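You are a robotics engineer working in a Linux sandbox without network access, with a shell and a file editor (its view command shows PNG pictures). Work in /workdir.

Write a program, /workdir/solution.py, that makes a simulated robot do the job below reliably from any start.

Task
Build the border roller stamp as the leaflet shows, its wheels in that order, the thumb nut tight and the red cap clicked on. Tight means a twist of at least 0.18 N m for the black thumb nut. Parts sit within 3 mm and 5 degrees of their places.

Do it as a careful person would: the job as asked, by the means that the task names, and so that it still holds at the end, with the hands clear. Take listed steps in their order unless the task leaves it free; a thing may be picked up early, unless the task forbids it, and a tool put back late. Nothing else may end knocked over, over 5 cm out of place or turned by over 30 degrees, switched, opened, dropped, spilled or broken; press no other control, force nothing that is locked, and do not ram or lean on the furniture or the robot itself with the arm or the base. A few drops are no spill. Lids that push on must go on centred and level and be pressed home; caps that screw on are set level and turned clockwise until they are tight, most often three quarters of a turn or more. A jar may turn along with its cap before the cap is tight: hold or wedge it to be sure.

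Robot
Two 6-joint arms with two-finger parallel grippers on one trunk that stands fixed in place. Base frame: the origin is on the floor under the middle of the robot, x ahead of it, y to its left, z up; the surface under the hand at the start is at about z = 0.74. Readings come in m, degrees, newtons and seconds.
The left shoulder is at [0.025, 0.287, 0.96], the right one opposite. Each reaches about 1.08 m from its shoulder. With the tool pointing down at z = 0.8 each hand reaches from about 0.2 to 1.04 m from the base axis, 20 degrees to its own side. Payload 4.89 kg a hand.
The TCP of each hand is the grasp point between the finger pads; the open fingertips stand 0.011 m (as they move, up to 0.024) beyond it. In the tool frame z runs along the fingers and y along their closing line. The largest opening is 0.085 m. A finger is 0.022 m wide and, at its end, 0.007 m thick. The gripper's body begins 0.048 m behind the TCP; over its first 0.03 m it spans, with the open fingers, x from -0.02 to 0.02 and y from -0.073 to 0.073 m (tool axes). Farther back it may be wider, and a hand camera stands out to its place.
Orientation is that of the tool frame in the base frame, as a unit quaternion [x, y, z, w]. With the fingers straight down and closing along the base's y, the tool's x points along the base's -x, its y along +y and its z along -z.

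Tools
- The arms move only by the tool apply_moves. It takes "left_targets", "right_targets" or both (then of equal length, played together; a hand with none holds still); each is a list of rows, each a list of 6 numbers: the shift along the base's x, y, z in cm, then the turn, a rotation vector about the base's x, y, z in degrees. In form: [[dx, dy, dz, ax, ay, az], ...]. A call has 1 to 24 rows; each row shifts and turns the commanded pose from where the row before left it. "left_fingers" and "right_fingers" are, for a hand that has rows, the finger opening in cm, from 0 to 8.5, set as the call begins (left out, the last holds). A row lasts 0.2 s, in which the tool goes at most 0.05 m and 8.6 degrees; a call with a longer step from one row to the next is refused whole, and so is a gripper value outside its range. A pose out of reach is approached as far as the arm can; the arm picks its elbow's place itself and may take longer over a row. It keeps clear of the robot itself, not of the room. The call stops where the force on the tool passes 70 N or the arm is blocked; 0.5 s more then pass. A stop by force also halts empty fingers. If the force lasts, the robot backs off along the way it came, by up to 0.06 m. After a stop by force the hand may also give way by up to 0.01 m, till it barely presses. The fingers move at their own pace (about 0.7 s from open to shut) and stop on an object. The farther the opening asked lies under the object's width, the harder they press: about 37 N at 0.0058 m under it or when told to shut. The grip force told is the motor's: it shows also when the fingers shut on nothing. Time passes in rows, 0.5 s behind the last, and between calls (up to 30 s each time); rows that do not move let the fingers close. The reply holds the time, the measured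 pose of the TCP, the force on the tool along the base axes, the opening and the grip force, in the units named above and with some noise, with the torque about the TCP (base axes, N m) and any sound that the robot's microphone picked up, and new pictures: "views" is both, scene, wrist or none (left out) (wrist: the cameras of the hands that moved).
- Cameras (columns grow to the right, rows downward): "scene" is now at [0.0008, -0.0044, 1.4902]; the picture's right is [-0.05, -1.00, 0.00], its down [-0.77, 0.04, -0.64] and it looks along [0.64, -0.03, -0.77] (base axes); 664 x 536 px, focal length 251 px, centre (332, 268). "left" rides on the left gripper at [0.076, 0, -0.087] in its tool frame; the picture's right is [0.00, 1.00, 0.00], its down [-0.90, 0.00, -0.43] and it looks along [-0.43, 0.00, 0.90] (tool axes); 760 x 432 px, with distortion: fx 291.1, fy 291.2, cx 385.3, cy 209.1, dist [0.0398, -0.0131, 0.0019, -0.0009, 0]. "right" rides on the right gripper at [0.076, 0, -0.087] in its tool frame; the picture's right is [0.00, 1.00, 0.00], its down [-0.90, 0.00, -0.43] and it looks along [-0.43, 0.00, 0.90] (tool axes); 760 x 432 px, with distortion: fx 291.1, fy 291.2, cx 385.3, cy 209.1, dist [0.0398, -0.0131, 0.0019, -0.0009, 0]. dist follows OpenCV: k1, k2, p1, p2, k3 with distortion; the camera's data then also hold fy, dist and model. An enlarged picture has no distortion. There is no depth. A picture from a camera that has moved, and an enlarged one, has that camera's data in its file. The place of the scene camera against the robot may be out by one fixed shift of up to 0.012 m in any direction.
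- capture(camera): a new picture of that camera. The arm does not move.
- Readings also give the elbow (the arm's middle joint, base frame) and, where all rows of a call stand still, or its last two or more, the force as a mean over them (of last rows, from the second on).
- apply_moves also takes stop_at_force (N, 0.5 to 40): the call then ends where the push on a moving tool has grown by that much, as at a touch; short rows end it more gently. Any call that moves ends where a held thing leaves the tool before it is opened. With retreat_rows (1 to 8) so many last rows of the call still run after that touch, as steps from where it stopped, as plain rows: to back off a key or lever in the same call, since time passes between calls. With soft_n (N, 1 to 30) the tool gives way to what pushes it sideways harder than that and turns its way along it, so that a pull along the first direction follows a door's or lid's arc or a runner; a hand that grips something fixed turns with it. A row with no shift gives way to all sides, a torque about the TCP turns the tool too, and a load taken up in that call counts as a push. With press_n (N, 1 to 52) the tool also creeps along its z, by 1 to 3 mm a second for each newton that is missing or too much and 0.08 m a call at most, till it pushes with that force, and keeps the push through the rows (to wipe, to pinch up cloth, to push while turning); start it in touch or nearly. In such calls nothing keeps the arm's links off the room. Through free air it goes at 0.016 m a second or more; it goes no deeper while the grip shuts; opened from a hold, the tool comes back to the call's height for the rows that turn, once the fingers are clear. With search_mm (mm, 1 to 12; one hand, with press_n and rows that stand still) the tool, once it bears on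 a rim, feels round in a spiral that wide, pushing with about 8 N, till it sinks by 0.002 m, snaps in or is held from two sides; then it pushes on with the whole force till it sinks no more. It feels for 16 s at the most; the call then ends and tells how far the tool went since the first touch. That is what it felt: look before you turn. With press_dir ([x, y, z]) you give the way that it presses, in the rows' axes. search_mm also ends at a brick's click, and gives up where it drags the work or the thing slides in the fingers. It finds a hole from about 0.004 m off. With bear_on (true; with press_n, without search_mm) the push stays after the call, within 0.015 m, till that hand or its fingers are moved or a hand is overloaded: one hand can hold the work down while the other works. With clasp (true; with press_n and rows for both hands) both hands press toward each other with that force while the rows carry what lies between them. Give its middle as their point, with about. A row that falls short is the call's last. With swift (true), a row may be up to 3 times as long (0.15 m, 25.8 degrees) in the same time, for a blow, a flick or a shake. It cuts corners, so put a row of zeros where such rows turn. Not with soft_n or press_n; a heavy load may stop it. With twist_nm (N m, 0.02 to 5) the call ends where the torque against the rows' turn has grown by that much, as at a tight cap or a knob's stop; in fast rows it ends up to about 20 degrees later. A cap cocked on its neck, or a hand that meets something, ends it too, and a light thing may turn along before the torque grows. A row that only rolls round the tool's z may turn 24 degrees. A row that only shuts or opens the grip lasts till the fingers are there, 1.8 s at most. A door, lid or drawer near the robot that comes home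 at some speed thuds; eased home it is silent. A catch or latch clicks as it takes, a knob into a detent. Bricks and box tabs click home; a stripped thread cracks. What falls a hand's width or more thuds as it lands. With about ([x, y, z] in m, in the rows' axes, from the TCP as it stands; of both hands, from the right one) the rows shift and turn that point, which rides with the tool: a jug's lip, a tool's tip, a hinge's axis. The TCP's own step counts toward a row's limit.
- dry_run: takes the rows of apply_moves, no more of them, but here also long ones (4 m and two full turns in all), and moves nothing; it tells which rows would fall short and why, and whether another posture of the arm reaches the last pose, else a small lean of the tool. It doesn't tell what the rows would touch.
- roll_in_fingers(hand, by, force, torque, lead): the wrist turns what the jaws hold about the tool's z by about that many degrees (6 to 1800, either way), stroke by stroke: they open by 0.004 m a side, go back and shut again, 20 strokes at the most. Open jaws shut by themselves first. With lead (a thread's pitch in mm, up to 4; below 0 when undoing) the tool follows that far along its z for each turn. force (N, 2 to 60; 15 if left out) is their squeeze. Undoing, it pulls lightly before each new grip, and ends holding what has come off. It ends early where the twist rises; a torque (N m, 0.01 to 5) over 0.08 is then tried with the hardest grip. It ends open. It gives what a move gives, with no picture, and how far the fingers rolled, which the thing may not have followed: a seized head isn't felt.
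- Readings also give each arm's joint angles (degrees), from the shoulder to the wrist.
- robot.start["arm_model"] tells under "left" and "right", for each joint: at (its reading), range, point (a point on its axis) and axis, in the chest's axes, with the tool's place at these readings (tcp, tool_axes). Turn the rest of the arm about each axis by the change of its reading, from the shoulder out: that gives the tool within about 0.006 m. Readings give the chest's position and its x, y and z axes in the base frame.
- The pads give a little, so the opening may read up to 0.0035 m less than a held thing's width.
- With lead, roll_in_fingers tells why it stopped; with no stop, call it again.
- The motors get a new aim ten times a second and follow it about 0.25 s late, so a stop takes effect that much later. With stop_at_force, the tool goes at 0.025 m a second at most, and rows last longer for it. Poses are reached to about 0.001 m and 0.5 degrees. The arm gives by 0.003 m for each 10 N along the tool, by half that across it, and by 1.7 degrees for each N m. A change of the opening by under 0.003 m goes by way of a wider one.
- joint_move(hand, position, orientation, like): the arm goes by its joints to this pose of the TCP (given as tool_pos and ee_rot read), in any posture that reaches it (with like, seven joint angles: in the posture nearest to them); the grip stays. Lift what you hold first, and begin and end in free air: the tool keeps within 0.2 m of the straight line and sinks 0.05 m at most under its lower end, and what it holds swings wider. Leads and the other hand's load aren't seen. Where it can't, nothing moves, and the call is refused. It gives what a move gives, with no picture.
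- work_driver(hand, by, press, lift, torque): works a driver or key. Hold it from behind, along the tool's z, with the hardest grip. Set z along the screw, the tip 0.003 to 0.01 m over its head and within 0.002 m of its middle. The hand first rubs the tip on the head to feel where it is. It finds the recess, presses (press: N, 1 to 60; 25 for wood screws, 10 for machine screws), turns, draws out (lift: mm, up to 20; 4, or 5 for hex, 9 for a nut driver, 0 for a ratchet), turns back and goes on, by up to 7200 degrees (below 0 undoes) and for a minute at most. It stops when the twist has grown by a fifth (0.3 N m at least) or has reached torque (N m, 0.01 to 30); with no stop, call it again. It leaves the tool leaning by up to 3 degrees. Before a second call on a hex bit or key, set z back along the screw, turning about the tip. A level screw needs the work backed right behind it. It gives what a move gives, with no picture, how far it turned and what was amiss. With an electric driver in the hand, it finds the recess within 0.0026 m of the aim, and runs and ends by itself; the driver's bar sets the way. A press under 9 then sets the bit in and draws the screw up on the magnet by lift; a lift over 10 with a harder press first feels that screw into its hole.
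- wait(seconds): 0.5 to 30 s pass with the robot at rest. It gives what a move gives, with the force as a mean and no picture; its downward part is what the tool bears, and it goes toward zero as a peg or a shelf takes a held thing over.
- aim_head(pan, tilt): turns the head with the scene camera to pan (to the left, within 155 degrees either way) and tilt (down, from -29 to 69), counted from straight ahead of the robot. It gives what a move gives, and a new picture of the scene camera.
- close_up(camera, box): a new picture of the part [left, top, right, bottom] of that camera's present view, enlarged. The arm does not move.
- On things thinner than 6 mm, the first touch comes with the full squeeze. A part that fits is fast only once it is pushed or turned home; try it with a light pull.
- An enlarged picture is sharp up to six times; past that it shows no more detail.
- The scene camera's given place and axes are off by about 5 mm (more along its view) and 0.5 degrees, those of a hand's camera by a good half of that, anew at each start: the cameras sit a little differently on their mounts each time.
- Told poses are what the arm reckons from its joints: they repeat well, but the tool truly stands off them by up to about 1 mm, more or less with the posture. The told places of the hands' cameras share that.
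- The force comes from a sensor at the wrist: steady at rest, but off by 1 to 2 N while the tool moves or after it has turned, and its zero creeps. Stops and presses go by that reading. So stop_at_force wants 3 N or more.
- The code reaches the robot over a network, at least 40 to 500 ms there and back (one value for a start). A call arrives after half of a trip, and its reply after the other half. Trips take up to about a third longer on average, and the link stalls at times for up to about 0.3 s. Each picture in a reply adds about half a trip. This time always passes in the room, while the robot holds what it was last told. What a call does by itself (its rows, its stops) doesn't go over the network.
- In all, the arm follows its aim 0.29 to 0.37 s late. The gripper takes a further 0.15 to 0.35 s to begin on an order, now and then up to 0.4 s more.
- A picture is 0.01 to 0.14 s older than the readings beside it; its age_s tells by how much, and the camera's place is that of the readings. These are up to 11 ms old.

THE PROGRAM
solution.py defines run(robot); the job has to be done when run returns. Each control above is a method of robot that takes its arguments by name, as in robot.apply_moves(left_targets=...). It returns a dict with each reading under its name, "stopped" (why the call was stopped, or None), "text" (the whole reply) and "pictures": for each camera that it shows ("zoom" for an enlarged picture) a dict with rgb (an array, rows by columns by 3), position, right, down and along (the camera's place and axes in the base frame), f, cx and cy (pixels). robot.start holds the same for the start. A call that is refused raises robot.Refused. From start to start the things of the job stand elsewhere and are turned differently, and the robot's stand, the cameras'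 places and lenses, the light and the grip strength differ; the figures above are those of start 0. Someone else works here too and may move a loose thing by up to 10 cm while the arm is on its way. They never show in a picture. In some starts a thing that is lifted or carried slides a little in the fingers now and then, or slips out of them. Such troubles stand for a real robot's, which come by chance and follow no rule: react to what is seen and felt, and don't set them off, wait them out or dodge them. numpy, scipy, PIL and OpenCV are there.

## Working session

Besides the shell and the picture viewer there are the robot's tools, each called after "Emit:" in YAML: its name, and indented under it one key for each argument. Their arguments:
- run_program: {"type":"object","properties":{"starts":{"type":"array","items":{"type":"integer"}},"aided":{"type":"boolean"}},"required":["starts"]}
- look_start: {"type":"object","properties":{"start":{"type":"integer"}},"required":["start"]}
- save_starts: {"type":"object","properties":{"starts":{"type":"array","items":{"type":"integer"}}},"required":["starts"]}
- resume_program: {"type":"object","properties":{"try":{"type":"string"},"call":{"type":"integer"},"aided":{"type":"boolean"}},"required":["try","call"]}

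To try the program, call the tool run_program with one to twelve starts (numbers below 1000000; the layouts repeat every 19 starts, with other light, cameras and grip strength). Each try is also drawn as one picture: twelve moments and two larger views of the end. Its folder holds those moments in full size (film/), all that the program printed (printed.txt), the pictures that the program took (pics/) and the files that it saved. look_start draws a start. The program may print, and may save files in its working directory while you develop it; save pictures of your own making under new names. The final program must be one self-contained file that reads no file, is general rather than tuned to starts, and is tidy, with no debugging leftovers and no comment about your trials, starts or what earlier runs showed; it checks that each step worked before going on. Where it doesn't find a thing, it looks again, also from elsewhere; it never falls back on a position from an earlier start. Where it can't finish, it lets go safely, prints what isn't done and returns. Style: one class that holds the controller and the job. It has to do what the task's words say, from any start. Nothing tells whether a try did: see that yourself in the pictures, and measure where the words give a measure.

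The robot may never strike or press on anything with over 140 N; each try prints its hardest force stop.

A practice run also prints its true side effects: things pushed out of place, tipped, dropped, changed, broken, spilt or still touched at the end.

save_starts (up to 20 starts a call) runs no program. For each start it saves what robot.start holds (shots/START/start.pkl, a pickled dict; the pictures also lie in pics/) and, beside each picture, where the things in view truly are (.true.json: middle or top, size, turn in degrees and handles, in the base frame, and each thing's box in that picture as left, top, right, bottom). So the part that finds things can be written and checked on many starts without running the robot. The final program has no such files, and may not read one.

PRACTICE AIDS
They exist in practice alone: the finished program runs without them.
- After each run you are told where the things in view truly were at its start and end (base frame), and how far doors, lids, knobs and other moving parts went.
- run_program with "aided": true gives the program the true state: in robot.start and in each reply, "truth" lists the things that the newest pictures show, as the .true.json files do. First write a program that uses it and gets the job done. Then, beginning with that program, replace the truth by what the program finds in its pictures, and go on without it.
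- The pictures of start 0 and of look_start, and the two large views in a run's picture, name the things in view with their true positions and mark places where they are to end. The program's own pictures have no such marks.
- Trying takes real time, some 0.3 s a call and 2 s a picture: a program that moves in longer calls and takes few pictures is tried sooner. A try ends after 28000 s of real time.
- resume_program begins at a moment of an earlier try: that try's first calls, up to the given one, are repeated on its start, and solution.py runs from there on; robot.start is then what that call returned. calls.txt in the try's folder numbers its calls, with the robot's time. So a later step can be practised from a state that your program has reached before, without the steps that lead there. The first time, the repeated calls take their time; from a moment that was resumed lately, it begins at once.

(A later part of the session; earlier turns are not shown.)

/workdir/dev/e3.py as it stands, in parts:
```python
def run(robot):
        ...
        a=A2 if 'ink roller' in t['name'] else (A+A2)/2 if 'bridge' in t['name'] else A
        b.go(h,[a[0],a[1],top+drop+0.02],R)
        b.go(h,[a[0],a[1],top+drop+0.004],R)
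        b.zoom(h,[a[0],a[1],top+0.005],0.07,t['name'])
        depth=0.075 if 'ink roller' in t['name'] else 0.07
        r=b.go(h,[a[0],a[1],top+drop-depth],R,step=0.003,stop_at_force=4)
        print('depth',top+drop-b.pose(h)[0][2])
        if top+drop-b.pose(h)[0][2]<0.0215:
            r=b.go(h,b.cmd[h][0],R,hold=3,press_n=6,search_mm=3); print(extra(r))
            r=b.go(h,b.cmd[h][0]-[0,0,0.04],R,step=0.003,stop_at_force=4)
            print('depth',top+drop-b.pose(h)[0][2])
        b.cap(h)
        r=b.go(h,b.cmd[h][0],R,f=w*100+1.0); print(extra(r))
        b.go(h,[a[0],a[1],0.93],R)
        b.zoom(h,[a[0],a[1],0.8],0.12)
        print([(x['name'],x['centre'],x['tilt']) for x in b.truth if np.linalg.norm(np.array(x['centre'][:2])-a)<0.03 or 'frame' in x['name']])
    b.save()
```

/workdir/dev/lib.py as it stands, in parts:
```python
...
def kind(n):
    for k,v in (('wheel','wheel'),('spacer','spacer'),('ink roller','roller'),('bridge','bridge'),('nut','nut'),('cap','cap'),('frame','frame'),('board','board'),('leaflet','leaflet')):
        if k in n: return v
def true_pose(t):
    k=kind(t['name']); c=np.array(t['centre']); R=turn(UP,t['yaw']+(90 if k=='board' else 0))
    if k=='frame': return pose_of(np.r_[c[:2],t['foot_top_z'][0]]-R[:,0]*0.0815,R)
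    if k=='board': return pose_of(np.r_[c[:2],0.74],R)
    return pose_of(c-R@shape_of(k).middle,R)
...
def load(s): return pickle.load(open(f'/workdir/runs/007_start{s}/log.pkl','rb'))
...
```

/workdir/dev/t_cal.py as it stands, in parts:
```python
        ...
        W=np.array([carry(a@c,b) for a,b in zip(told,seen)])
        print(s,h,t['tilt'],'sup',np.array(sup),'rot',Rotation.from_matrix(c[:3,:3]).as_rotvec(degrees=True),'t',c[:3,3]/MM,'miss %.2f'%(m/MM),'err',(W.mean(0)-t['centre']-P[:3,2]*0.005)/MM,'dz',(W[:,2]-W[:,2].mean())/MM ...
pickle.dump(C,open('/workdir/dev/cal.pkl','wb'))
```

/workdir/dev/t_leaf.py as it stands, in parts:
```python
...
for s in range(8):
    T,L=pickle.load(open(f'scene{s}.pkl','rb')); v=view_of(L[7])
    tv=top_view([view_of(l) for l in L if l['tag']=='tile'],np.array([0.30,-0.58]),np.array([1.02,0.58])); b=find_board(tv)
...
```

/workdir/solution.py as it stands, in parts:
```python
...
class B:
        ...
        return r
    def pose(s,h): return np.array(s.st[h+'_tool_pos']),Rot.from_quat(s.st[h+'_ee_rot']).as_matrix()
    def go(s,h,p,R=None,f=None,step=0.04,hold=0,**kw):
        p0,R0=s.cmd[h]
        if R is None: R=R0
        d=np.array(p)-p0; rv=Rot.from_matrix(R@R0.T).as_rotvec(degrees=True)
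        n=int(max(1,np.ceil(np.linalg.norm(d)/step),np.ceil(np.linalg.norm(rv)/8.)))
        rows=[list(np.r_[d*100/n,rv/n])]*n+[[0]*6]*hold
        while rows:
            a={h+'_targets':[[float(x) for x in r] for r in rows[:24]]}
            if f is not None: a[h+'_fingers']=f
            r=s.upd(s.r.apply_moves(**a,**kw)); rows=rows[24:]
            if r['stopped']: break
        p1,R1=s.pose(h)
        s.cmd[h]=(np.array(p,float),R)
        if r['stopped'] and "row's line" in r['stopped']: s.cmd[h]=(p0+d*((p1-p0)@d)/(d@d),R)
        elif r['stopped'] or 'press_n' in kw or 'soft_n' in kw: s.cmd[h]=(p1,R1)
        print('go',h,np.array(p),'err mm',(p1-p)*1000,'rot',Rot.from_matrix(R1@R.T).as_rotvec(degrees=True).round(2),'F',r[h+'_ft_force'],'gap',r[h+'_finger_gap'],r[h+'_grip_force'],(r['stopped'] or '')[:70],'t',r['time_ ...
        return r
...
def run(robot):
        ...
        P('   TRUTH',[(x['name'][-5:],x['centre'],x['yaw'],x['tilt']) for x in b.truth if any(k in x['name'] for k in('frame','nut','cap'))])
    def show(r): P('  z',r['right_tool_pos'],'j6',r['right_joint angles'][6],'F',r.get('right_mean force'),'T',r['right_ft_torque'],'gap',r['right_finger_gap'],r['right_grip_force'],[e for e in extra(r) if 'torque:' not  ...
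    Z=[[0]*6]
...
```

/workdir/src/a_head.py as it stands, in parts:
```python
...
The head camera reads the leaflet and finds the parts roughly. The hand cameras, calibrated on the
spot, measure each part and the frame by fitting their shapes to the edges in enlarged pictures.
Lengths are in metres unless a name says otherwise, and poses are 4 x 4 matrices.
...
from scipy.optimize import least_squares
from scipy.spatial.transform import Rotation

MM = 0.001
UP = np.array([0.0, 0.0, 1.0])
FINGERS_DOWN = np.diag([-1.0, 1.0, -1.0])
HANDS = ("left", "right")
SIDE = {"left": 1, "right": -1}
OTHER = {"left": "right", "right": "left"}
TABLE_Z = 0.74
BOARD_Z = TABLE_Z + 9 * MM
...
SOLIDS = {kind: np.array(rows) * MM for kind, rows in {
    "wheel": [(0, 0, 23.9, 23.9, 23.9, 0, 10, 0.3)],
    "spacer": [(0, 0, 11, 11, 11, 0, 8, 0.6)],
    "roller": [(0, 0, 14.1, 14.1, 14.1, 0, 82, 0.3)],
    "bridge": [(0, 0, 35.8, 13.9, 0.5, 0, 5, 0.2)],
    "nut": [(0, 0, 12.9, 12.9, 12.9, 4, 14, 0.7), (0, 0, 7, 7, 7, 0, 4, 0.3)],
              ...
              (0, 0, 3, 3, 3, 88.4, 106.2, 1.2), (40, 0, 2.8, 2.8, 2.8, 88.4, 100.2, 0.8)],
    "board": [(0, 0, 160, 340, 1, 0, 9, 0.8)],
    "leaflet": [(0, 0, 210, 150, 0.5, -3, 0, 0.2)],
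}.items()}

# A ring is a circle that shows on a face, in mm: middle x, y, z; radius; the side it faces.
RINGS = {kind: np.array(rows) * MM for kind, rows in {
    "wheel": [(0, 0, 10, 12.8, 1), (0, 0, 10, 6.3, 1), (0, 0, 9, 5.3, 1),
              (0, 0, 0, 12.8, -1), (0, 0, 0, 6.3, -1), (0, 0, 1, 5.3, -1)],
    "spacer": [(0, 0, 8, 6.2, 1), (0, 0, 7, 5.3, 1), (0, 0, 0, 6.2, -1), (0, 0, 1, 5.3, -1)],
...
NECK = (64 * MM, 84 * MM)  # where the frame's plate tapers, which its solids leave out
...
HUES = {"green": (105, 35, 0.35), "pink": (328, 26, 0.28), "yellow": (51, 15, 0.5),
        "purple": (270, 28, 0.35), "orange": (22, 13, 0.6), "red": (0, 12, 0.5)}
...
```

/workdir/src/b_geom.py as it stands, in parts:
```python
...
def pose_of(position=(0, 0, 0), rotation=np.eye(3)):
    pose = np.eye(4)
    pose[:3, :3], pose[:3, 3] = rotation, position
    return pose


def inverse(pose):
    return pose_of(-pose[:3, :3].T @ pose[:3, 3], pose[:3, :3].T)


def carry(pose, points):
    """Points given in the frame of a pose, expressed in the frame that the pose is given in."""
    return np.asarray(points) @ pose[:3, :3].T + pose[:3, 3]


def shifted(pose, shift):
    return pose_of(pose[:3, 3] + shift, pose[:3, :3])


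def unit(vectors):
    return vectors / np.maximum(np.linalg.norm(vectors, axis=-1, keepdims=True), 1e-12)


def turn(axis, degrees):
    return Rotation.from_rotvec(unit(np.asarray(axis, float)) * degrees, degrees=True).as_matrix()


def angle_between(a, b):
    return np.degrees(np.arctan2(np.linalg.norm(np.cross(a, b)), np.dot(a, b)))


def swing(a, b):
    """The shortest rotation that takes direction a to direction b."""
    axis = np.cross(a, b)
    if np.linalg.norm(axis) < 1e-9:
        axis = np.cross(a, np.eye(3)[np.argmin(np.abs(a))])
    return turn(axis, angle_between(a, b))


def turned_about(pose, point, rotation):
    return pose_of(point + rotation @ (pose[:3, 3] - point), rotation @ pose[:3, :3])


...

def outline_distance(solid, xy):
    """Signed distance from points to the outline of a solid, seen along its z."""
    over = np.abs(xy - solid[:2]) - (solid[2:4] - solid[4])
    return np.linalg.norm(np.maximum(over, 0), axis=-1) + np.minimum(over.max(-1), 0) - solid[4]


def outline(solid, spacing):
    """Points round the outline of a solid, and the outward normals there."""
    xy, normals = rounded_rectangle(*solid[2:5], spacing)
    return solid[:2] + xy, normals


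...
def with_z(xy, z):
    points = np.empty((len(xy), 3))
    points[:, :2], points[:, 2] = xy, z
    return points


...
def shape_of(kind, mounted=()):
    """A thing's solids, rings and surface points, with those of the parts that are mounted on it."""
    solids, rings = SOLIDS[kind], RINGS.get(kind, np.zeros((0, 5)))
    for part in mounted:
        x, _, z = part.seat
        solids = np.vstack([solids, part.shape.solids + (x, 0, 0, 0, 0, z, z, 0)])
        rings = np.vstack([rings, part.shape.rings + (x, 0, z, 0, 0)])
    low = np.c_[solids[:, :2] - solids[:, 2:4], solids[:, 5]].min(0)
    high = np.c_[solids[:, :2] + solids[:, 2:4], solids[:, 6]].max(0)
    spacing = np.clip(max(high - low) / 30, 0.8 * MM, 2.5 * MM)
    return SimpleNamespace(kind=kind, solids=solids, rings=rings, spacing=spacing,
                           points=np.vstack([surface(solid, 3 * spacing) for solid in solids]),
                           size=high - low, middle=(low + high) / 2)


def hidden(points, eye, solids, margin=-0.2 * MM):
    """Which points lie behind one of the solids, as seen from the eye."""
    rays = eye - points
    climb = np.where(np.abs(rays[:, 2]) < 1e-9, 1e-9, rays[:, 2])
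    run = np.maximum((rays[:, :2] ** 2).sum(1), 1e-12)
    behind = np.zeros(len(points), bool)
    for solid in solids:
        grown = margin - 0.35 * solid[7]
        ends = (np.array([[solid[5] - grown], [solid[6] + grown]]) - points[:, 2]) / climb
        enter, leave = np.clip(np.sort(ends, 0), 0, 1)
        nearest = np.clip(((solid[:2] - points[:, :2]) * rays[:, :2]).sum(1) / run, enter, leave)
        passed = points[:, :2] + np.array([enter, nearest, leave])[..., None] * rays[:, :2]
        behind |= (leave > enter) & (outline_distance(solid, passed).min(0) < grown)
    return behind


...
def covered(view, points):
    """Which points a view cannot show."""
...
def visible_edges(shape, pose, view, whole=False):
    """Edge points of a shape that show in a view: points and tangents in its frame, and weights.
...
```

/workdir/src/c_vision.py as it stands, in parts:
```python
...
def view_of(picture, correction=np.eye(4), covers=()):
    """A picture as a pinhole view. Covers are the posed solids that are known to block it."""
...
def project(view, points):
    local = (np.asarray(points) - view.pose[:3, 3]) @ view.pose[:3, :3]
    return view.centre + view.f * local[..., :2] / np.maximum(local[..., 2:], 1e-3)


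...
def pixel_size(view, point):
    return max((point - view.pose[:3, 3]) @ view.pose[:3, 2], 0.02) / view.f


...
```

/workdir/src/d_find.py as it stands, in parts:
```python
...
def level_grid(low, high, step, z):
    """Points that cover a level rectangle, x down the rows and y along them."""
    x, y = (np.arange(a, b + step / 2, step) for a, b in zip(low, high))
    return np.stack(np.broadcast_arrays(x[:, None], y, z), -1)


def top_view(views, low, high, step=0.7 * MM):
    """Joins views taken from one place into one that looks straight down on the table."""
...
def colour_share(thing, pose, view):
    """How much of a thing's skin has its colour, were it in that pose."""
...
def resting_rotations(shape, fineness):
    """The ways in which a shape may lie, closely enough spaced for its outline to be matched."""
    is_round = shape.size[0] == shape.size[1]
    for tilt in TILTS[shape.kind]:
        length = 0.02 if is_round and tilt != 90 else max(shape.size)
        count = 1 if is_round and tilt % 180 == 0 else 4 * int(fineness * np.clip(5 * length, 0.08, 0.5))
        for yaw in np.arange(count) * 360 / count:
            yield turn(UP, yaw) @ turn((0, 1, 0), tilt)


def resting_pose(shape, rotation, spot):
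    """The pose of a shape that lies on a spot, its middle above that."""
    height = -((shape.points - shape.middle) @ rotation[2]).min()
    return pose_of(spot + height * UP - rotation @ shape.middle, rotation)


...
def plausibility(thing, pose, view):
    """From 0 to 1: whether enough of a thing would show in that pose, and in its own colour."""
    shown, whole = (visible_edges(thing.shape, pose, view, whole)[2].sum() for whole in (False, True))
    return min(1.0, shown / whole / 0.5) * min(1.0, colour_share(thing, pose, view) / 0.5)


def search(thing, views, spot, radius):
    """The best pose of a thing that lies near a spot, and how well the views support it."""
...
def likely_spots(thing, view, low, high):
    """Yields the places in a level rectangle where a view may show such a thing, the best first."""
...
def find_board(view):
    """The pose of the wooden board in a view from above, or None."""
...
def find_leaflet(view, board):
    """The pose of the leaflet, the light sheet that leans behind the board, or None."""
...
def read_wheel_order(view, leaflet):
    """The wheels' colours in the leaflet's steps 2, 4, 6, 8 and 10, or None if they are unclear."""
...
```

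```bash
cd /workdir && python3 - <<'E'
s=open('src/a_head.py').read()
s=s.replace('''    "board": [(0, 0, 160, 340, 1, 0, 9, 0.8)],
''','''    "board": [(0, 0, 160, 340, 1, 0, 9, 0.8),
              (70, -195, 25, 4, 1, 9, 17, 0.5), (70, -235, 25, 4, 1, 9, 17, 0.5)],
''').replace('''    "leaflet": [(0, 0, 210, 150, 0.5, -3, 0, 0.2)],
''','''    "leaflet": [(0, 0, 210, 150, 0.5, -3, 0, 0.2)],
    "round the leaflet": [(0, 0, 222, 160, 1, -150, 8, 0)],
    "round a hand": [(0, 0, 75, 75, 75, -300, 25, 0), (0, 0, 115, 115, 115, -135, -65, 0)],
    "table": [(0, 0, 400, 650, 1, -40, 0, 0)],
    "walls": [(490, 0, 100, 900, 1, -700, 900, 0), (0, 750, 900, 100, 1, -700, 900, 0),
              (0, -750, 400, 100, 1, -700, 900, 0)],
''')
s=s.replace('''HANDS = (''','''STILL = [np.zeros(6)]
HANDS = (''')
s+='''
# Where the fingers take a thing, in mm: its width; the x and z of the place; the tips' reach past it.
GRIPS = {kind: np.array(row) * MM for kind, row in {
    "wheel": (49, 0, 5, 3.2), "spacer": (22, 0, 4, 2.4), "roller": (28, 0, 68, 11),
    "bridge": (28, 0, 2.5, 3), "nut": (26, 0, 9, 6), "cap": (14, 0, 5.5, 3), "frame": (26, 100, 11, 8),
}.items()}

# Where the parts' feet sit on the frame.
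SEATS = {kind: np.array(seat) * MM for kind, seat in {
    "wheel": (0, 0, 5), "spacer": (0, 0, 15), "roller": (40, 0, 5),
    "bridge": (20, 0, 88.4), "nut": (0, 0, 93.4), "cap": (40, 0, 93.4),
}.items()}
WHEEL_PITCH = 18 * MM
THREAD_PITCH = 1 * MM
TIGHT_NM = 0.18
'''
open('src/a_head.py','w').write(s)
s=open('src/b_geom.py').read()
s=s.replace('''def outline_distance(''','''def rotation_between(a, b):
    """The rotation vector, in degrees, that turns pose a as pose b is turned."""
    return Rotation.from_matrix(b[:3, :3] @ a[:3, :3].T).as_rotvec(degrees=True)


def spin_between(a, b):
    return np.linalg.norm(rotation_between(a, b))


def tilt_of(pose):
    return angle_between(pose[:3, 2], UP)


def levelled(pose, pivot):
    """The pose set upright about a point that is given in its own frame."""
    return turned_about(pose, carry(pose, pivot), swing(pose[:3, 2], UP))


def middle_of(thing):
    return carry(thing.pose, thing.shape.middle)


def outline_distance(''')
s=s.replace("size=high - low, middle=(low + high) / 2)","size=high - low, middle=(low + high) / 2, is_round=high[0] == high[1])")
s=s.replace('''def hidden(''','''def clearance(points, obstacles):
    """How far, sideways, the points keep from all posed solids that they don't pass over."""
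    least = np.inf
    for pose, solids in obstacles:
        local = carry(inverse(pose), points)
        for solid in solids:
            beside = local[(local[:, 2] > solid[5] - MM) & (local[:, 2] < solid[6] + MM), :2]
            least = min(least, outline_distance(solid, beside).min(initial=np.inf))
    return least


def hidden(''')
open('src/b_geom.py','w').write(s)
s=open('src/d_find.py').read()
s=s.replace("    is_round = shape.size[0] == shape.size[1]\n","").replace("if is_round","if shape.is_round")
open('src/d_find.py','w').write(s)
E
cat > src/e_arm.py <<'E'


# ---------------------------------------------------------------------------------- arm and gripper

def arm_of(start, hand):
    """The joints of an arm, in the base frame, as they stand at the start."""
    model = start["arm_model"][hand]
    chest = pose_of(start["chest position"], np.transpose(start["chest axes"]))
    at, limits, points, axes = (np.array(model[key])[np.any(model["axis"], axis=1)]
                                for key in ("at", "range", "point", "axis"))
    tool = pose_of(model["tcp"], Rotation.from_matrix(np.transpose(model["tool_axes"])).as_matrix())
    return SimpleNamespace(at=at, limits=limits, points=carry(chest, points),
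                           axes=axes @ chest[:3, :3].T, tool=chest @ tool)


def posture(arm, angles):
    """The tool's pose, the joints' points and axes, and points along the forearm and wrist."""
    move, points, axes = np.eye(4), [], []
    for point, axis, change in zip(arm.points, arm.axes, angles - arm.at):
        points.append(carry(move, point))
        axes.append(move[:3, :3] @ axis)
        move = turned_about(move, points[-1], turn(axes[-1], change))
    corners = np.array(points[2:5] + [points[4] + axes[4] * (axes[4] @ (points[5] - points[4])), points[5]])
    return SimpleNamespace(angles=angles, tool=move @ arm.tool, points=np.array(points), axes=np.array(axes),
                           links=np.linspace(corners[:-1], corners[1:], 6).reshape(-1, 3))


def reaching(arm, tool):
    """The posture in which an arm easily reaches a pose of its tool, or None."""
    angles = arm.at
    for _ in range(20):
        now = posture(arm, angles)
        miss = np.r_[tool[:3, 3] - now.tool[:3, 3], np.radians(rotation_between(now.tool, tool))]
        if np.linalg.norm(miss) < 1e-4:
            within = (angles > arm.limits[:, 0]) & (angles < arm.limits[:, 1])
            return now if within.all() and abs(angles[2]) > 18 and 25 < abs(angles[4]) < 155 else None
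        slopes = np.c_[np.cross(now.axes, now.tool[:3, 3] - now.points), now.axes].T
        change = np.degrees(np.linalg.lstsq(slopes, miss, rcond=1e-4)[0])
        angles = angles + change * min(1.0, 25 / max(np.abs(change[:5]).max(), abs(change[5]) / 4))
        angles[5] = (angles[5] + 180) % 360 - 180
    return None


def fingertip(gap):
    """How far the fingertips stand beyond the TCP at an opening."""
    return MM * np.interp(gap / MM, (0, 14, 28, 40, 50, 60, 70, 85),
                          (23.8, 24.4, 23.6, 22.5, 20.8, 18.9, 16.1, 10.8))


@functools.lru_cache(maxsize=None)
def gripper(gap_mm):
    """The solids and surface points of fingers, body, wrist and camera, in the tool's frame."""
    tip, inner = fingertip(gap_mm * MM) / MM, gap_mm / 2
    fingers = [(0, side * (inner + thick / 2), half, thick / 2, 0.5, tip - back, tip - front, 0)
               for half, thick, back, front in ((11, 7, 19, 0), (11, 14, 38, 19), (20, 32, 72, 38))
               for side in (1, -1)]
    solids = MM * np.array(fingers + [(0, 0, 22, 75, 2, -100, -45, 0), (0, 0, 48, 48, 48, -300, -75, 0),
                                      (72, 0, 40, 30, 2, -130, -70, 0)])
    spacings = MM * np.array([3, 3, 6, 6, 8, 8, 4, 14, 9])
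    return SimpleNamespace(solids=solids[:7], points=np.vstack(list(map(surface, solids, spacings))))


def gripper_points(tool, *gaps):
    return carry(tool, np.vstack([gripper(round(gap / MM)).points for gap in gaps]))


def grip_pose(kind, yaw, pitch):
    """The tool's pose in the frame of a thing that it grips."""
    width, x, z, depth = GRIPS[kind]
    rotation = turn(UP, yaw) @ turn((0, 1, 0), pitch) @ FINGERS_DOWN
    return pose_of((x, 0, z), rotation) @ pose_of((0, 0, depth - fingertip(width)))


def rows_along(path, stride=0.049, twist=8.4):
    """Rows for apply_moves that lead through poses, in steps of at most that length and angle."""
    rows = []
    for a, b in zip(path, path[1:]):
        shift, rotation = b[:3, 3] - a[:3, 3], rotation_between(a, b)
        count = int(np.ceil(max(np.linalg.norm(shift) / stride, np.linalg.norm(rotation) / twist, 1)))
        rows += [np.r_[100 * shift, rotation] / count] * count
    return rows


def cheapest(options, penalty):
    """The option with the least sum of its own cost, its first item, and its penalty; or None."""
    best, least = None, np.inf
    for option in sorted(options, key=lambda option: option[0]):
        if option[0] >= least:
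            break
        total = option[0] + penalty(*option[1:])
        if total < least:
            best, least = option[1:], total
    return best
E
cat > src/f_job.py <<'E'


# ---------------------------------------------------------------------------------- the job

class StampBuilder:
    """Moves the arms, keeps track of the things on the table and builds the stamp.

    One hand works at a time while the other is parked, except that both are needed for the nut.
    A step that goes wrong raises RuntimeError, and is then tried again from a fresh look.
    """

    def __init__(self, robot):
        self.robot = robot
        self.readings = dict(robot.start)
        self.arms = {hand: arm_of(robot.start, hand) for hand in HANDS}
        self.lenses = {camera: view_of(picture) for camera, picture in robot.start["pictures"].items()}
        self.mounts = {hand: inverse(self.tool(hand)) @ self.lenses[hand].told for hand in HANDS}
        self.corrections = {camera: np.eye(4) for camera in self.lenses}
        self.hand = "right"
        self.board = self.leaflet = None
        self.frame = self.new_thing("frame", "wood")
        self.loose, self.mounted = [], []
        self.held = self.grip = None
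        self.snapped = self.tight = False

    @staticmethod
    def new_thing(kind, colour, level=0):
        name = f"{colour} {kind}" if colour in HUES else kind
        return SimpleNamespace(name=name, kind=kind, colour=colour, shape=shape_of(kind), pose=None,
                               width=GRIPS[kind][0], seat=SEATS.get(kind, 0) + level * WHEEL_PITCH * UP,
                               ruled_out=[], on_frame=False)

    # ------------------------------------------------------------------ what is where

    def tool(self, hand):
        return pose_of(self.readings[f"{hand}_tool_pos"],
                       Rotation.from_quat(self.readings[f"{hand}_ee_rot"]).as_matrix())

    def gap(self, hand):
        return self.readings[f"{hand}_finger_gap"]

    def lying(self, but=None):
        """The things on the table whose places are known."""
        return [thing for thing in [self.frame] + self.loose if thing is not but and thing.pose is not None]

    def obstacles(self, but=None):
        if self.leaflet is None:
            return []
        return ([(self.board, SOLIDS[kind]) for kind in ("table", "walls", "board")]
                + [(self.leaflet, SOLIDS["round the leaflet"])]
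                + [(thing.pose, thing.shape.solids) for thing in self.lying(but)])

    def off_board(self, points):
        """How far outside the board's outline some points are."""
        return outline_distance(SOLIDS["board"][0], carry(inverse(self.board), points)[..., :2])

    def spot_under(self, point):
        return np.r_[point[:2], TABLE_Z if self.off_board(np.r_[point[:2], 0]) > 0 else BOARD_Z]

    def swept_points(self, hand, tool, *gaps):
        """Points of a gripper and of what it holds."""
        points = gripper_points(tool, *gaps)
        if self.held and hand == self.hand:
            return np.vstack([points, carry(tool @ inverse(self.grip), self.held.shape.points)])
        return points

    def free_posture(self, hand, tool):
        """The arm's posture for a pose, if it is in reach and keeps the arm off the room."""
        found = reaching(self.arms[hand], tool) if tilt_of(tool) > 124 else None
        if found is None or found.links[:, 2].min() < TABLE_Z + 0.1:
            return None
        if self.board is not None and clearance(found.links, [(self.board, SOLIDS["walls"])]) < 0.06:
            return None
        return found

    def crowding(self, hand, tool, points, obstacles):
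        """A penalty for how near the points come to obstacles; infinite if the pose can't be taken."""
        room = clearance(points, obstacles)
        if room < 2 * MM or not all(self.free_posture(hand, shifted(tool, z * UP)) for z in (0, 0.13)):
            return np.inf
        return 2 * max(0.0, 7 - room / MM)

    # ------------------------------------------------------------------ moving

    def command(self, hand, rows, gap=None, **options):
        """Plays rows with one hand; gives the reason if they were cut short."""
        rows = np.round(rows, 3).tolist()
        if gap is not None:
            options[f"{hand}_fingers"] = round(float(np.clip(100 * gap, 0, 8.5)), 2)
        for first in range(0, len(rows), 24):
            reply = self.robot.apply_moves(**{f"{hand}_targets": rows[first:first + 24]}, **options)
            self.readings.update(reply)
            self.snapped |= any(sound in str(reply.get("heard")) for sound in ("snap", "click"))
            if self.held and ("left the tool" in str(reply["stopped"]) or not self.grips(self.held)):
                lost, self.held = self.held, None
                raise RuntimeError(f"the {lost.name} slipped out of the fingers")
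            if reply["stopped"]:
                return reply["stopped"]
        return None

    def grips(self, thing, hand=None):
        hand = hand or self.hand
        return abs(self.gap(hand) - thing.width) < 4.5 * MM and self.readings[f"{hand}_grip_force"] > 5

    def move(self, hand, path, gap=None, tolerance=2.5 * MM, stride=0.049):
        """Goes through poses in free air, and corrects what the arm falls short of the last."""
        for _ in range(3):
            stopped = self.command(hand, rows_along([self.tool(hand), *path], stride) + STILL, gap)
            if stopped and (len(path) > 1 or "left the tool" not in stopped):
                raise RuntimeError(f"the {hand} arm was {stopped}")
            path, tool = path[-1:], self.tool(hand)
            miss = np.hypot(np.linalg.norm((tool - path[0])[:3, 3]), 0.6 * MM * spin_between(tool, path[0]))
            if miss < tolerance:
                return
        if miss > 3 * MM:
            raise RuntimeError(f"the {hand} arm does not get to its place")

    def route(self, hand, start, goal, gaps, other_tool):
        """Poses that lead up, across and down to a goal, clear of all things and the other arm."""
        arm = self.arms[hand]
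        ends = [reaching(arm, start), self.free_posture(hand, goal)]
        other = reaching(self.arms[OTHER[hand]], other_tool)
        if not all(ends):
            return None
        angles = np.linspace(ends[0].angles, ends[1].angles, 9)
        turning = sum(spin_between(posture(arm, a).tool, posture(arm, b).tool)
                      for a, b in zip(angles, angles[1:]))
        count = int(max(np.linalg.norm((goal - start)[:2, 3]) / 0.046, turning / 7.8)) + 2
        across = [pose_of(place, posture(arm, a).tool[:3, :3]) for place, a in zip(
            np.linspace(start[:3, 3], goal[:3, 3], count), np.linspace(angles[0], angles[-1], count))]
        clouds = [self.swept_points(hand, pose, *gaps) - 0.011 * UP for pose in across]
        obstacles = self.obstacles() + [(other_tool, SOLIDS["round a hand"])]
        for floor in BOARD_Z + np.arange(0.028 if self.held is self.frame else 0.108, 0.3, 0.02):
            lifts = [max(0.0, floor - cloud[:, 2].min()) * UP for cloud in clouds]
            if all(clearance(cloud + lift, obstacles) > 0.012 for cloud, lift in zip(clouds, lifts)):
                path = list(map(shifted, across, lifts))
                postures = [self.free_posture(hand, pose) for pose in path[::-3]]
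                if all(found and (not other or cdist(found.links, other.links).min() > 0.16)
                       for found in postures):
                    return path[:1] * (1 + lifts[0].any()) + path[1:] + [path[-1], goal] * lifts[-1].any()
        return None

    def way_to(self, hand, goal, gap=None):
        gaps = [self.gap(hand)] + ([] if gap is None else [gap])
        return self.route(hand, self.tool(hand), goal, gaps, self.tool(OTHER[hand]))

    def travel(self, hand, goal, gap=None, tolerance=2.5 * MM):
        path = self.way_to(hand, goal, gap)
        if path is None:
            raise RuntimeError(f"the {hand} arm has no clear way")
        self.move(hand, path, gap, tolerance, stride=0.025 if self.held is self.frame else 0.049)

    def lower(self, hand, z, stride=5 * MM, force=6):
        """Goes straight down to a height unless it touches something; gives how far it is short of it."""
        tool = self.tool(hand)
        rows = rows_along([tool, shifted(tool, (z - tool[2, 3]) * UP)], stride)
        self.command(hand, rows, stop_at_force=force)
        return self.tool(hand)[2, 3] - z

    def rise(self, hand):
        """Goes straight up till the gripper and what it holds are above everything on the table."""
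        tool = self.tool(hand)
        lift = BOARD_Z + 0.12 - self.swept_points(hand, tool, self.gap(hand))[:, 2].min()
        if lift > 3 * MM:
            self.move(hand, [shifted(tool, lift * UP)], stride=0.02)

    def let_go(self, hand, gap):
        if hand == self.hand:
            self.held = None
        self.command(hand, STILL * 2, gap)

    @staticmethod
    def parked(hand):
        return pose_of((0.33, 0.33 * SIDE[hand], 1.1), FINGERS_DOWN)

    def park(self, hand):
        if np.linalg.norm((self.tool(hand) - self.parked(hand))[:3, 3]) > 0.01:
            self.travel(hand, self.parked(hand), tolerance=0.01)

    def change_to(self, hand):
        self.park(OTHER[hand])
        self.hand = hand

    # ------------------------------------------------------------------ looking

    def picture(self, camera, points=None, margin=0.0):
        """A new view from a camera, enlarged round some points if any are given."""
        if points is None:
            return view_of(self.robot.capture(camera=camera)["pictures"][camera], self.corrections[camera])
        lens = self.lenses[camera]
        if camera in HANDS:
            lens.pose = self.tool(camera) @ self.mounts[camera] @ self.corrections[camera]
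        size, pixels = np.array(lens.rgb.shape[1::-1]), project(lens, points)
        span = np.ptp(pixels, axis=0) + 2 * margin / pixel_size(lens, points.mean(0))
        half = size / 2 * np.clip((span / size).max(), 1 / 6, 0.95)
        middle = np.clip((pixels.min(0) + pixels.max(0)) / 2, half, size - half)
        reply = self.robot.close_up(camera=camera, box=np.r_[middle - half, middle + half].astype(int).tolist())
        return view_of(reply["pictures"]["zoom"], self.corrections[camera])

    def aimed_at(self, thing, view, camera):
        """A copy of a view in which the fingers and all other known things count as covers."""
        eye = view.pose[:3, 3]
        covers = [(self.leaflet, SOLIDS["leaflet"])]
        covers += [(other.pose, other.shape.solids) for other in self.lying(but=thing)]
        covers = [(shifted(pose, 0.012 * (eye - pose[:3, 3])), solids) for pose, solids in covers]
        if camera in HANDS:
            tool = view.told @ inverse(self.mounts[camera])
            covers.append((tool, gripper(round(self.gap(camera) / MM)).solids))
            if self.held:
                covers.append((tool @ inverse(self.grip), self.held.shape.solids))
        return SimpleNamespace(**{**vars(view), "covers": covers})

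    def look_at(self, thing, margin=0.012):
        points = carry(thing.pose, thing.shape.points)
        return self.aimed_at(thing, self.picture(self.hand, points, margin), self.hand)

    def note_pose(self, thing, pose):
        """Keeps a measured pose, set flat on the surface below it if it is nearly so."""
        if tilt_of(pose) < np.clip(np.degrees(2.5 * MM / max(thing.shape.size)), 1.2, 7):
            pose = levelled(pose, thing.shape.middle)
        drops = np.array([TABLE_Z, BOARD_Z, BOARD_Z + 8 * MM]) - carry(pose, thing.shape.points)[:, 2].min()
        drop = min(drops, key=abs)
        thing.pose = shifted(pose, drop * UP) if abs(drop) < 4.5 * MM else pose

    def refresh(self, thing, views, radius=0.02):
        """Measures a thing anew near its known place; tells whether it was found there."""
        pose, support = fit(thing.shape, thing.pose, views, (5, 5, 5, 5, 5, 4), 3 * MM)
        if support * plausibility(thing, pose, views[0]) < 0.65:
            pose, support = search(thing, views, self.spot_under(middle_of(thing)), radius)
        if support > 0.55:
            self.note_pose(thing, pose)
        return support > 0.55

    def table_area(self):
        low, high = self.board[:2, 3] + np.array([(-0.385, -0.56), (0.3, 0.56)])
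        return np.maximum(low, (0.26, -1.0)), high

    def scan(self, view, camera, low, high):
        """Looks through an area of a view for all things whose places aren't known, large ones first."""
        spots = {}
        for thing in sorted([self.frame] + self.loose, key=lambda thing: -max(thing.shape.size)):
            if thing.pose is not None or thing is self.held or thing.on_frame:
                continue
            aimed = self.aimed_at(thing, view, camera)
            if thing.name not in spots:
                spots[thing.name] = list(itertools.islice(likely_spots(thing, aimed, low, high), 10))
            best = None, 0.55
            for xy in list(spots[thing.name]):
                pose, support = search(thing, [aimed], self.spot_under(xy), 0.012)
                doubts = sum(np.linalg.norm(xy - place[:2]) < 0.02 for place in thing.ruled_out)
                if support - 0.12 * doubts > best[1] and (low < xy).all() and (xy < high).all():
                    best = pose, support - 0.12 * doubts
                if best[1] > 0.78:
                    spots[thing.name] = [other for other in spots[thing.name] if other is not xy]
                    break
            if best[0] is not None:
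                self.note_pose(thing, best[0])

    def survey(self):
        """Looks for the missing things with the head camera."""
        self.park(self.hand)
        low, high = self.table_area()
        size = (high - low) / (2, 3)
        corners = np.array(list(itertools.product((0, 1), repeat=2)))
        tiles = [self.picture("scene", with_z(low + (tile + corners) * size, BOARD_Z), 0.02)
                 for tile in itertools.product(range(2), range(3))]
        self.scan(top_view(tiles, low, high + (0.1, 0.0)), "scene", low, high)

    def seek(self, thing):
        """Finds a missing thing with the head camera, or else with the hands' cameras from above."""
        self.survey()
        for y, x in itertools.product((0.12, 0.33, -0.12, -0.33), (0.08, -0.2)):
            if thing.pose is not None:
                return
            spot = carry(self.board, (x, y, 0))
            hand = "left" if spot[1] > 0 else "right"
            self.change_to(hand)
            path = self.way_to(hand, pose_of(spot + (-0.06, 0, 0.26), FINGERS_DOWN), 0.085)
            if path:
                self.move(hand, path, 0.085)
                low, high = np.clip([spot[:2] - 0.2, spot[:2] + 0.2], *self.table_area())
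                self.scan(self.picture(hand), hand, low, high)
        if thing.pose is None:
            raise RuntimeError(f"the {thing.name} is nowhere to be seen")

    def read_leaflet(self):
        """Finds the board and the leaflet, and lists the parts in the leaflet's order."""
        for head in (None, (0, 50), (0, 40)):
            if head:
                self.robot.aim_head(pan=head[0], tilt=head[1])
            self.lenses["scene"] = self.picture("scene")
            board = find_board(top_view([self.lenses["scene"]], (0.3, -0.6), (1.1, 0.6)))
            if board is None:
                continue
            stand = list(itertools.product((0.17, 0.36), (-0.32, 0.32), (0.0, 0.28)))
            view = self.picture("scene", carry(board, stand))
            leaflet = find_leaflet(view, board)
            order = None if leaflet is None else read_wheel_order(view, leaflet)
            if order:
                break
        else:
            raise RuntimeError("the leaflet could not be read")
        self.board, self.leaflet = board, leaflet
        for level, colour in enumerate(order):
            self.loose += [self.new_thing("wheel", colour, level), self.new_thing("spacer", "grey", level)]
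        self.loose[-1:] = itertools.starmap(self.new_thing, (
            ("roller", "black"), ("bridge", "grey"), ("nut", "black"), ("cap", "red")))

    def calibrate(self, hand):
        """Finds how a hand's camera truly sits, by looking at one wheel from several sides."""
        self.change_to(hand)
        handy = self.spot_under((0.55, 0.12 * SIDE[hand]))
        wheels = [thing for thing in self.lying() if thing.kind == "wheel"]
        for wheel in sorted(wheels, key=lambda wheel: np.linalg.norm(middle_of(wheel) - handy)):
            told, sightings, place = [], [], middle_of(wheel)
            for yaw, pitch, *sight in CALIBRATION_VIEWS:
                rotation = turn(UP, yaw * SIDE[hand]) @ turn((0, 1, 0), pitch) @ FINGERS_DOWN
                position = place - rotation @ carry(self.mounts[hand], sight)
                position[2] = max(position[2], BOARD_Z + 0.14)
                path = self.way_to(hand, pose_of(position, rotation))
                if path is None:
                    continue
                self.move(hand, path)
                radius = 0.018 if told else 0.04
                view = self.picture(hand, place[None], radius + 0.022)
                pose, support = search(wheel, [view], self.spot_under(place), radius)
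                if support > 0.68:
                    pose = fit(wheel.shape, pose, [view], (20, 20, 1, 9, 9, 9))[0]
                    told.append(view.told)
                    sightings.append(carry(inverse(view.told) @ pose, wheel.shape.size[2] * UP))
                    place = place if len(told) > 1 else carry(pose, wheel.shape.middle)
            if len(told) >= 5:
                correction, miss = camera_correction(told, sightings)
                if miss < 0.9 * MM:
                    self.corrections[hand] = correction
                    return
        raise RuntimeError(f"the {hand} camera could not be calibrated")

    def align_head(self):
        """Measures the board with a hand's camera, and corrects what the head camera has told."""
        self.travel(self.hand, pose_of(carry(self.board, (-0.1, 0.05 * SIDE[self.hand], 0.28)), FINGERS_DOWN))
        board, support = fit(shape_of("board"), self.board, [self.picture(self.hand)],
                             (0.01, 0.01, 2, 20, 20, 0.01), 25 * MM)
        if support > 0.5:
            fix, head = board @ inverse(self.board), self.lenses["scene"].told
            self.corrections["scene"] = inverse(head) @ fix @ head
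            self.board, self.leaflet = board, fix @ self.leaflet
            for thing in self.lying():
                thing.pose = fix @ thing.pose

    def hover_over(self, thing):
        """Takes the working hand to where its camera has a free view of a thing from above."""
        hand, points = self.hand, carry(thing.pose, thing.shape.points)
        position = np.r_[middle_of(thing)[:2], max(BOARD_Z + 0.145, points[:, 2].max() + 0.08)]

        def cost(tool):
            eye = carry(tool, self.mounts[hand][:3, 3])
            unseen = sum(hidden(carry(inverse(other.pose), points), carry(inverse(other.pose), eye),
                                other.shape.solids, 5 * MM).mean() for other in self.lying(but=thing))
            return 900 * unseen + spin_between(self.tool(hand), tool)

        tools = [pose_of(position + back * unit(self.parked(hand)[:3, 3] * (1, 0, 0) - position * (1, 1, 0)),
                         turn(UP, yaw) @ FINGERS_DOWN) for back in (0, 0.05) for yaw in range(0, 360, 15)]
        for tool in sorted(tools[:24], key=cost) + sorted(tools[24:], key=cost):
            path = self.way_to(hand, tool, thing.width + 0.014)
            if path:
                return self.move(hand, path, thing.width + 0.014)
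        raise RuntimeError(f"the {hand} hand does not get over the {thing.name}")

    def locate(self, thing):
        """Measures a thing and its surroundings from above; gives the view of it."""
        self.hover_over(thing)
        view = self.look_at(thing, 0.02)
        pose, support = search(thing, [view], self.spot_under(middle_of(thing)), 0.02)
        if support < 0.6:
            thing.ruled_out.append(middle_of(thing))
            thing.pose = None
            raise RuntimeError(f"the {thing.name} is not where it was seen")
        self.note_pose(thing, pose)
        wide = self.picture(self.hand)
        self.board = fit(shape_of("board"), self.board, [self.aimed_at(None, wide, self.hand)],
                         (0.01, 0.01, 0.3, 2, 2, 0.01), 4 * MM)[0]
        for other in self.lying(but=thing):
            points, is_tall = carry(other.pose, other.shape.points), other.shape.size[2] > 0.03
            aimed = self.aimed_at(other, wide, self.hand)
            near = np.linalg.norm(points - middle_of(thing), axis=1).min() < (0.2 if is_tall else 0.07)
            if near and covered(aimed, points).mean() < 0.2 and not self.refresh(other, [aimed]) and is_tall:
                other.pose = None
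                raise RuntimeError(f"the {other.name} is not where it was seen")
        return view

    # ------------------------------------------------------------------ picking and setting down

    def plan_grasp(self, hand, thing):
        """The best pose and opening in which a hand can take a thing, or None."""
        pose, options = thing.pose, []
        if thing.shape.is_round:
            side = unit(np.cross(UP, pose[:3, 2])) if 1 < tilt_of(pose) < 179 else self.frame.pose[:3, 1]
            side = unit(side - pose[:3, 2] * (side @ pose[:3, 2]))
            pose = pose_of(pose[:3, 3], np.c_[np.cross(side, pose[:3, 2]), side, pose[:3, 2]])
        for yaw, pitch in itertools.product(range(0, 360, 15 if thing.shape.is_round else 180),
                                            range(-135, 136, 15)):
            tool = pose @ grip_pose(thing.kind, yaw, pitch)
            lean, roll = 180 - tilt_of(tool), abs(90 - angle_between(tool[:3, 1], UP))
            if lean > 55 or roll > 22:
                continue
            cost = 1.2 * abs(pitch) + 0.01 * lean ** 2 + 0.3 * roll + 0.02 * spin_between(self.tool(hand), tool)
            for aside, shy, play in itertools.product((0, -4, 4, -7, 7), (0, 1, 2, 3.5), (14, 8)):
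                options.append((cost + abs(aside) + 2 * shy + shy ** 2 + (14 - play) / 6,
                                tool @ pose_of((aside * MM, 0, -shy * MM)), thing.width + play * MM))
        others, everything = self.obstacles(but=thing), self.obstacles()

        def penalty(tool, gap):
            if clearance(gripper_points(tool, thing.width), others) < MM:
                return np.inf
            return self.crowding(hand, tool, gripper_points(tool, gap), everything)

        return cheapest(options, penalty)

    def choose_hand(self, thing):
        """Changes to the hand that is nearer to a thing, unless only the other can take it."""
        def distance(hand):
            away = np.linalg.norm((middle_of(thing) - self.arms[hand].points[0])[:2])
            return away - 0.15 * (hand == self.hand)

        hands = sorted(HANDS, key=distance)
        self.change_to(next((hand for hand in hands if self.plan_grasp(hand, thing)), hands[0]))

    def pick(self, thing):
        self.choose_hand(thing)
        hand, views = self.hand, [self.locate(thing)]
        for _ in range(3):
            plan = self.plan_grasp(hand, thing)
            if plan is None:
                raise RuntimeError(f"the fingers do not get at the {thing.name}")
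            (tool, gap), before = plan, thing.pose
            self.travel(hand, shifted(tool, 0.04 * UP), gap)
            views = [self.look_at(thing), views[-1]]
            if not self.refresh(thing, views) or fit(thing.shape, thing.pose, views[:1], (3,) * 6)[1] < 0.45:
                raise RuntimeError(f"the {thing.name} has moved")
            shift = middle_of(thing) - carry(before, thing.shape.middle)
            if np.linalg.norm(shift) < 2 * MM and angle_between(before[:3, 2], thing.pose[:3, 2]) < 5:
                break
        tool = shifted(tool, shift)
        rows = rows_along([self.tool(hand), shifted(tool, 0.03 * UP), tool], 5 * MM)
        if self.command(hand, rows, stop_at_force=6):
            if self.tool(hand)[2, 3] > tool[2, 3] + 4 * MM:
                for other in self.lying(but=self.frame):
                    other.pose = None
                raise RuntimeError(f"something is in the way of the fingers at the {thing.name}")
            self.command(hand, [(0, 0, 0.15 + 100 * (fingertip(thing.width) - fingertip(gap)), 0, 0, 0)])
        self.command(hand, STILL * 2, thing.width - 7 * MM)
        if not self.grips(thing):
            self.let_go(hand, gap)
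            raise RuntimeError(f"the fingers missed the {thing.name}")
        self.held, in_hand, thing.pose = thing, inverse(self.tool(hand)) @ thing.pose, None
        self.grip = inverse(between_fingers(thing, in_hand))

    def measure_grip(self):
        """Sees how the held part really sits between the fingers."""
        hand, shape, expected = self.hand, self.held.shape, inverse(self.grip)
        view = self.picture(hand, carry(self.tool(hand) @ expected, shape.points), 0.008)
        view.pose = self.mounts[hand] @ self.corrections[hand]
        view.covers = [(np.eye(4), gripper(round(self.gap(hand) / MM)).solids)]
        pose, support = fit(shape, expected, [view], (0.1, 0.1, 0.3, 3, 1, 0.7))
        pivot = carry(expected, (0, 0, GRIPS[shape.kind][2]))
        for pitch, x, z in itertools.product((0, -12, 12), (0, -5, 5), (0, -4, 4)):
            guess = shifted(turned_about(expected, pivot, turn((0, 1, 0), pitch)), (x * MM, 0, z * MM))
            slid, share = fit(shape, guess, [view], (2, 8, 0.5, 4, 1, 3))
            if share > support + 0.04:
                pose, support = slid, share
        if support < 0.45:
            raise RuntimeError(f"the {self.held.name} does not show between the fingers")
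        self.grip = inverse(pose)

    def is_free_place(self, thing, pose, room):
        """Whether a thing would lie flat there, with that much room all round it."""
        points = carry(pose, thing.shape.points)
        outside = self.off_board(points)
        if outside.min() < 0.015 and outside.max() > -0.005:
            return False
        others = [(other.pose, other.shape.solids) for other in self.lying(but=thing)]
        others.append((self.board, SOLIDS["board"][1:]))
        return all(clearance(with_z(points[:, :2], z + 2 * MM), others) > room for z in (TABLE_Z, BOARD_Z))

    def set_down(self):
        """Puts the held thing on a free place nearby: upright, if the grip allows it, else on its side."""
        hand, thing, now = self.hand, self.held, self.tool(self.hand)
        here, gap = carry(now @ inverse(self.grip), thing.shape.middle), thing.width + 0.012
        low, high = self.table_area()
        spots = level_grid(np.maximum(low + (0.1, 0.2), (0.42, -1.0)), high - 0.2, 0.025, 0.0).reshape(-1, 3)
        spots = [self.spot_under(spot) for spot in spots]
        options = []
        for yaw, tilt in itertools.product(range(0, 360, 15), (0, 90, -90)):
            rotation = turn(UP, yaw) @ turn((0, 1, 0), tilt)
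            pose = resting_pose(thing.shape, rotation, np.zeros(3))
            if tilt_of(pose @ self.grip) > 125:
                cost = abs(tilt) + 0.1 * spin_between(now, pose @ self.grip)
                options += [(cost + 100 * np.linalg.norm((spot - here)[:2]), shifted(pose, spot))
                            for spot in spots]

        def release_pose(pose):
            tool, ground = pose @ self.grip, carry(pose, thing.shape.points)[:, 2].min()
            return shifted(tool, max(0.0, ground + 1.2 * MM - gripper_points(tool, thing.width)[:, 2].min()) * UP)

        def penalty(pose):
            if not self.is_free_place(thing, pose, 0.03 if thing is self.frame else 0.045):
                return np.inf
            tool = release_pose(pose)
            crowding = self.crowding(hand, tool, gripper_points(tool, gap), self.obstacles())
            return np.inf if crowding < np.inf and thing is self.frame and not self.suits_work(pose) else crowding

        plan = cheapest(options, penalty)
        if plan is None:
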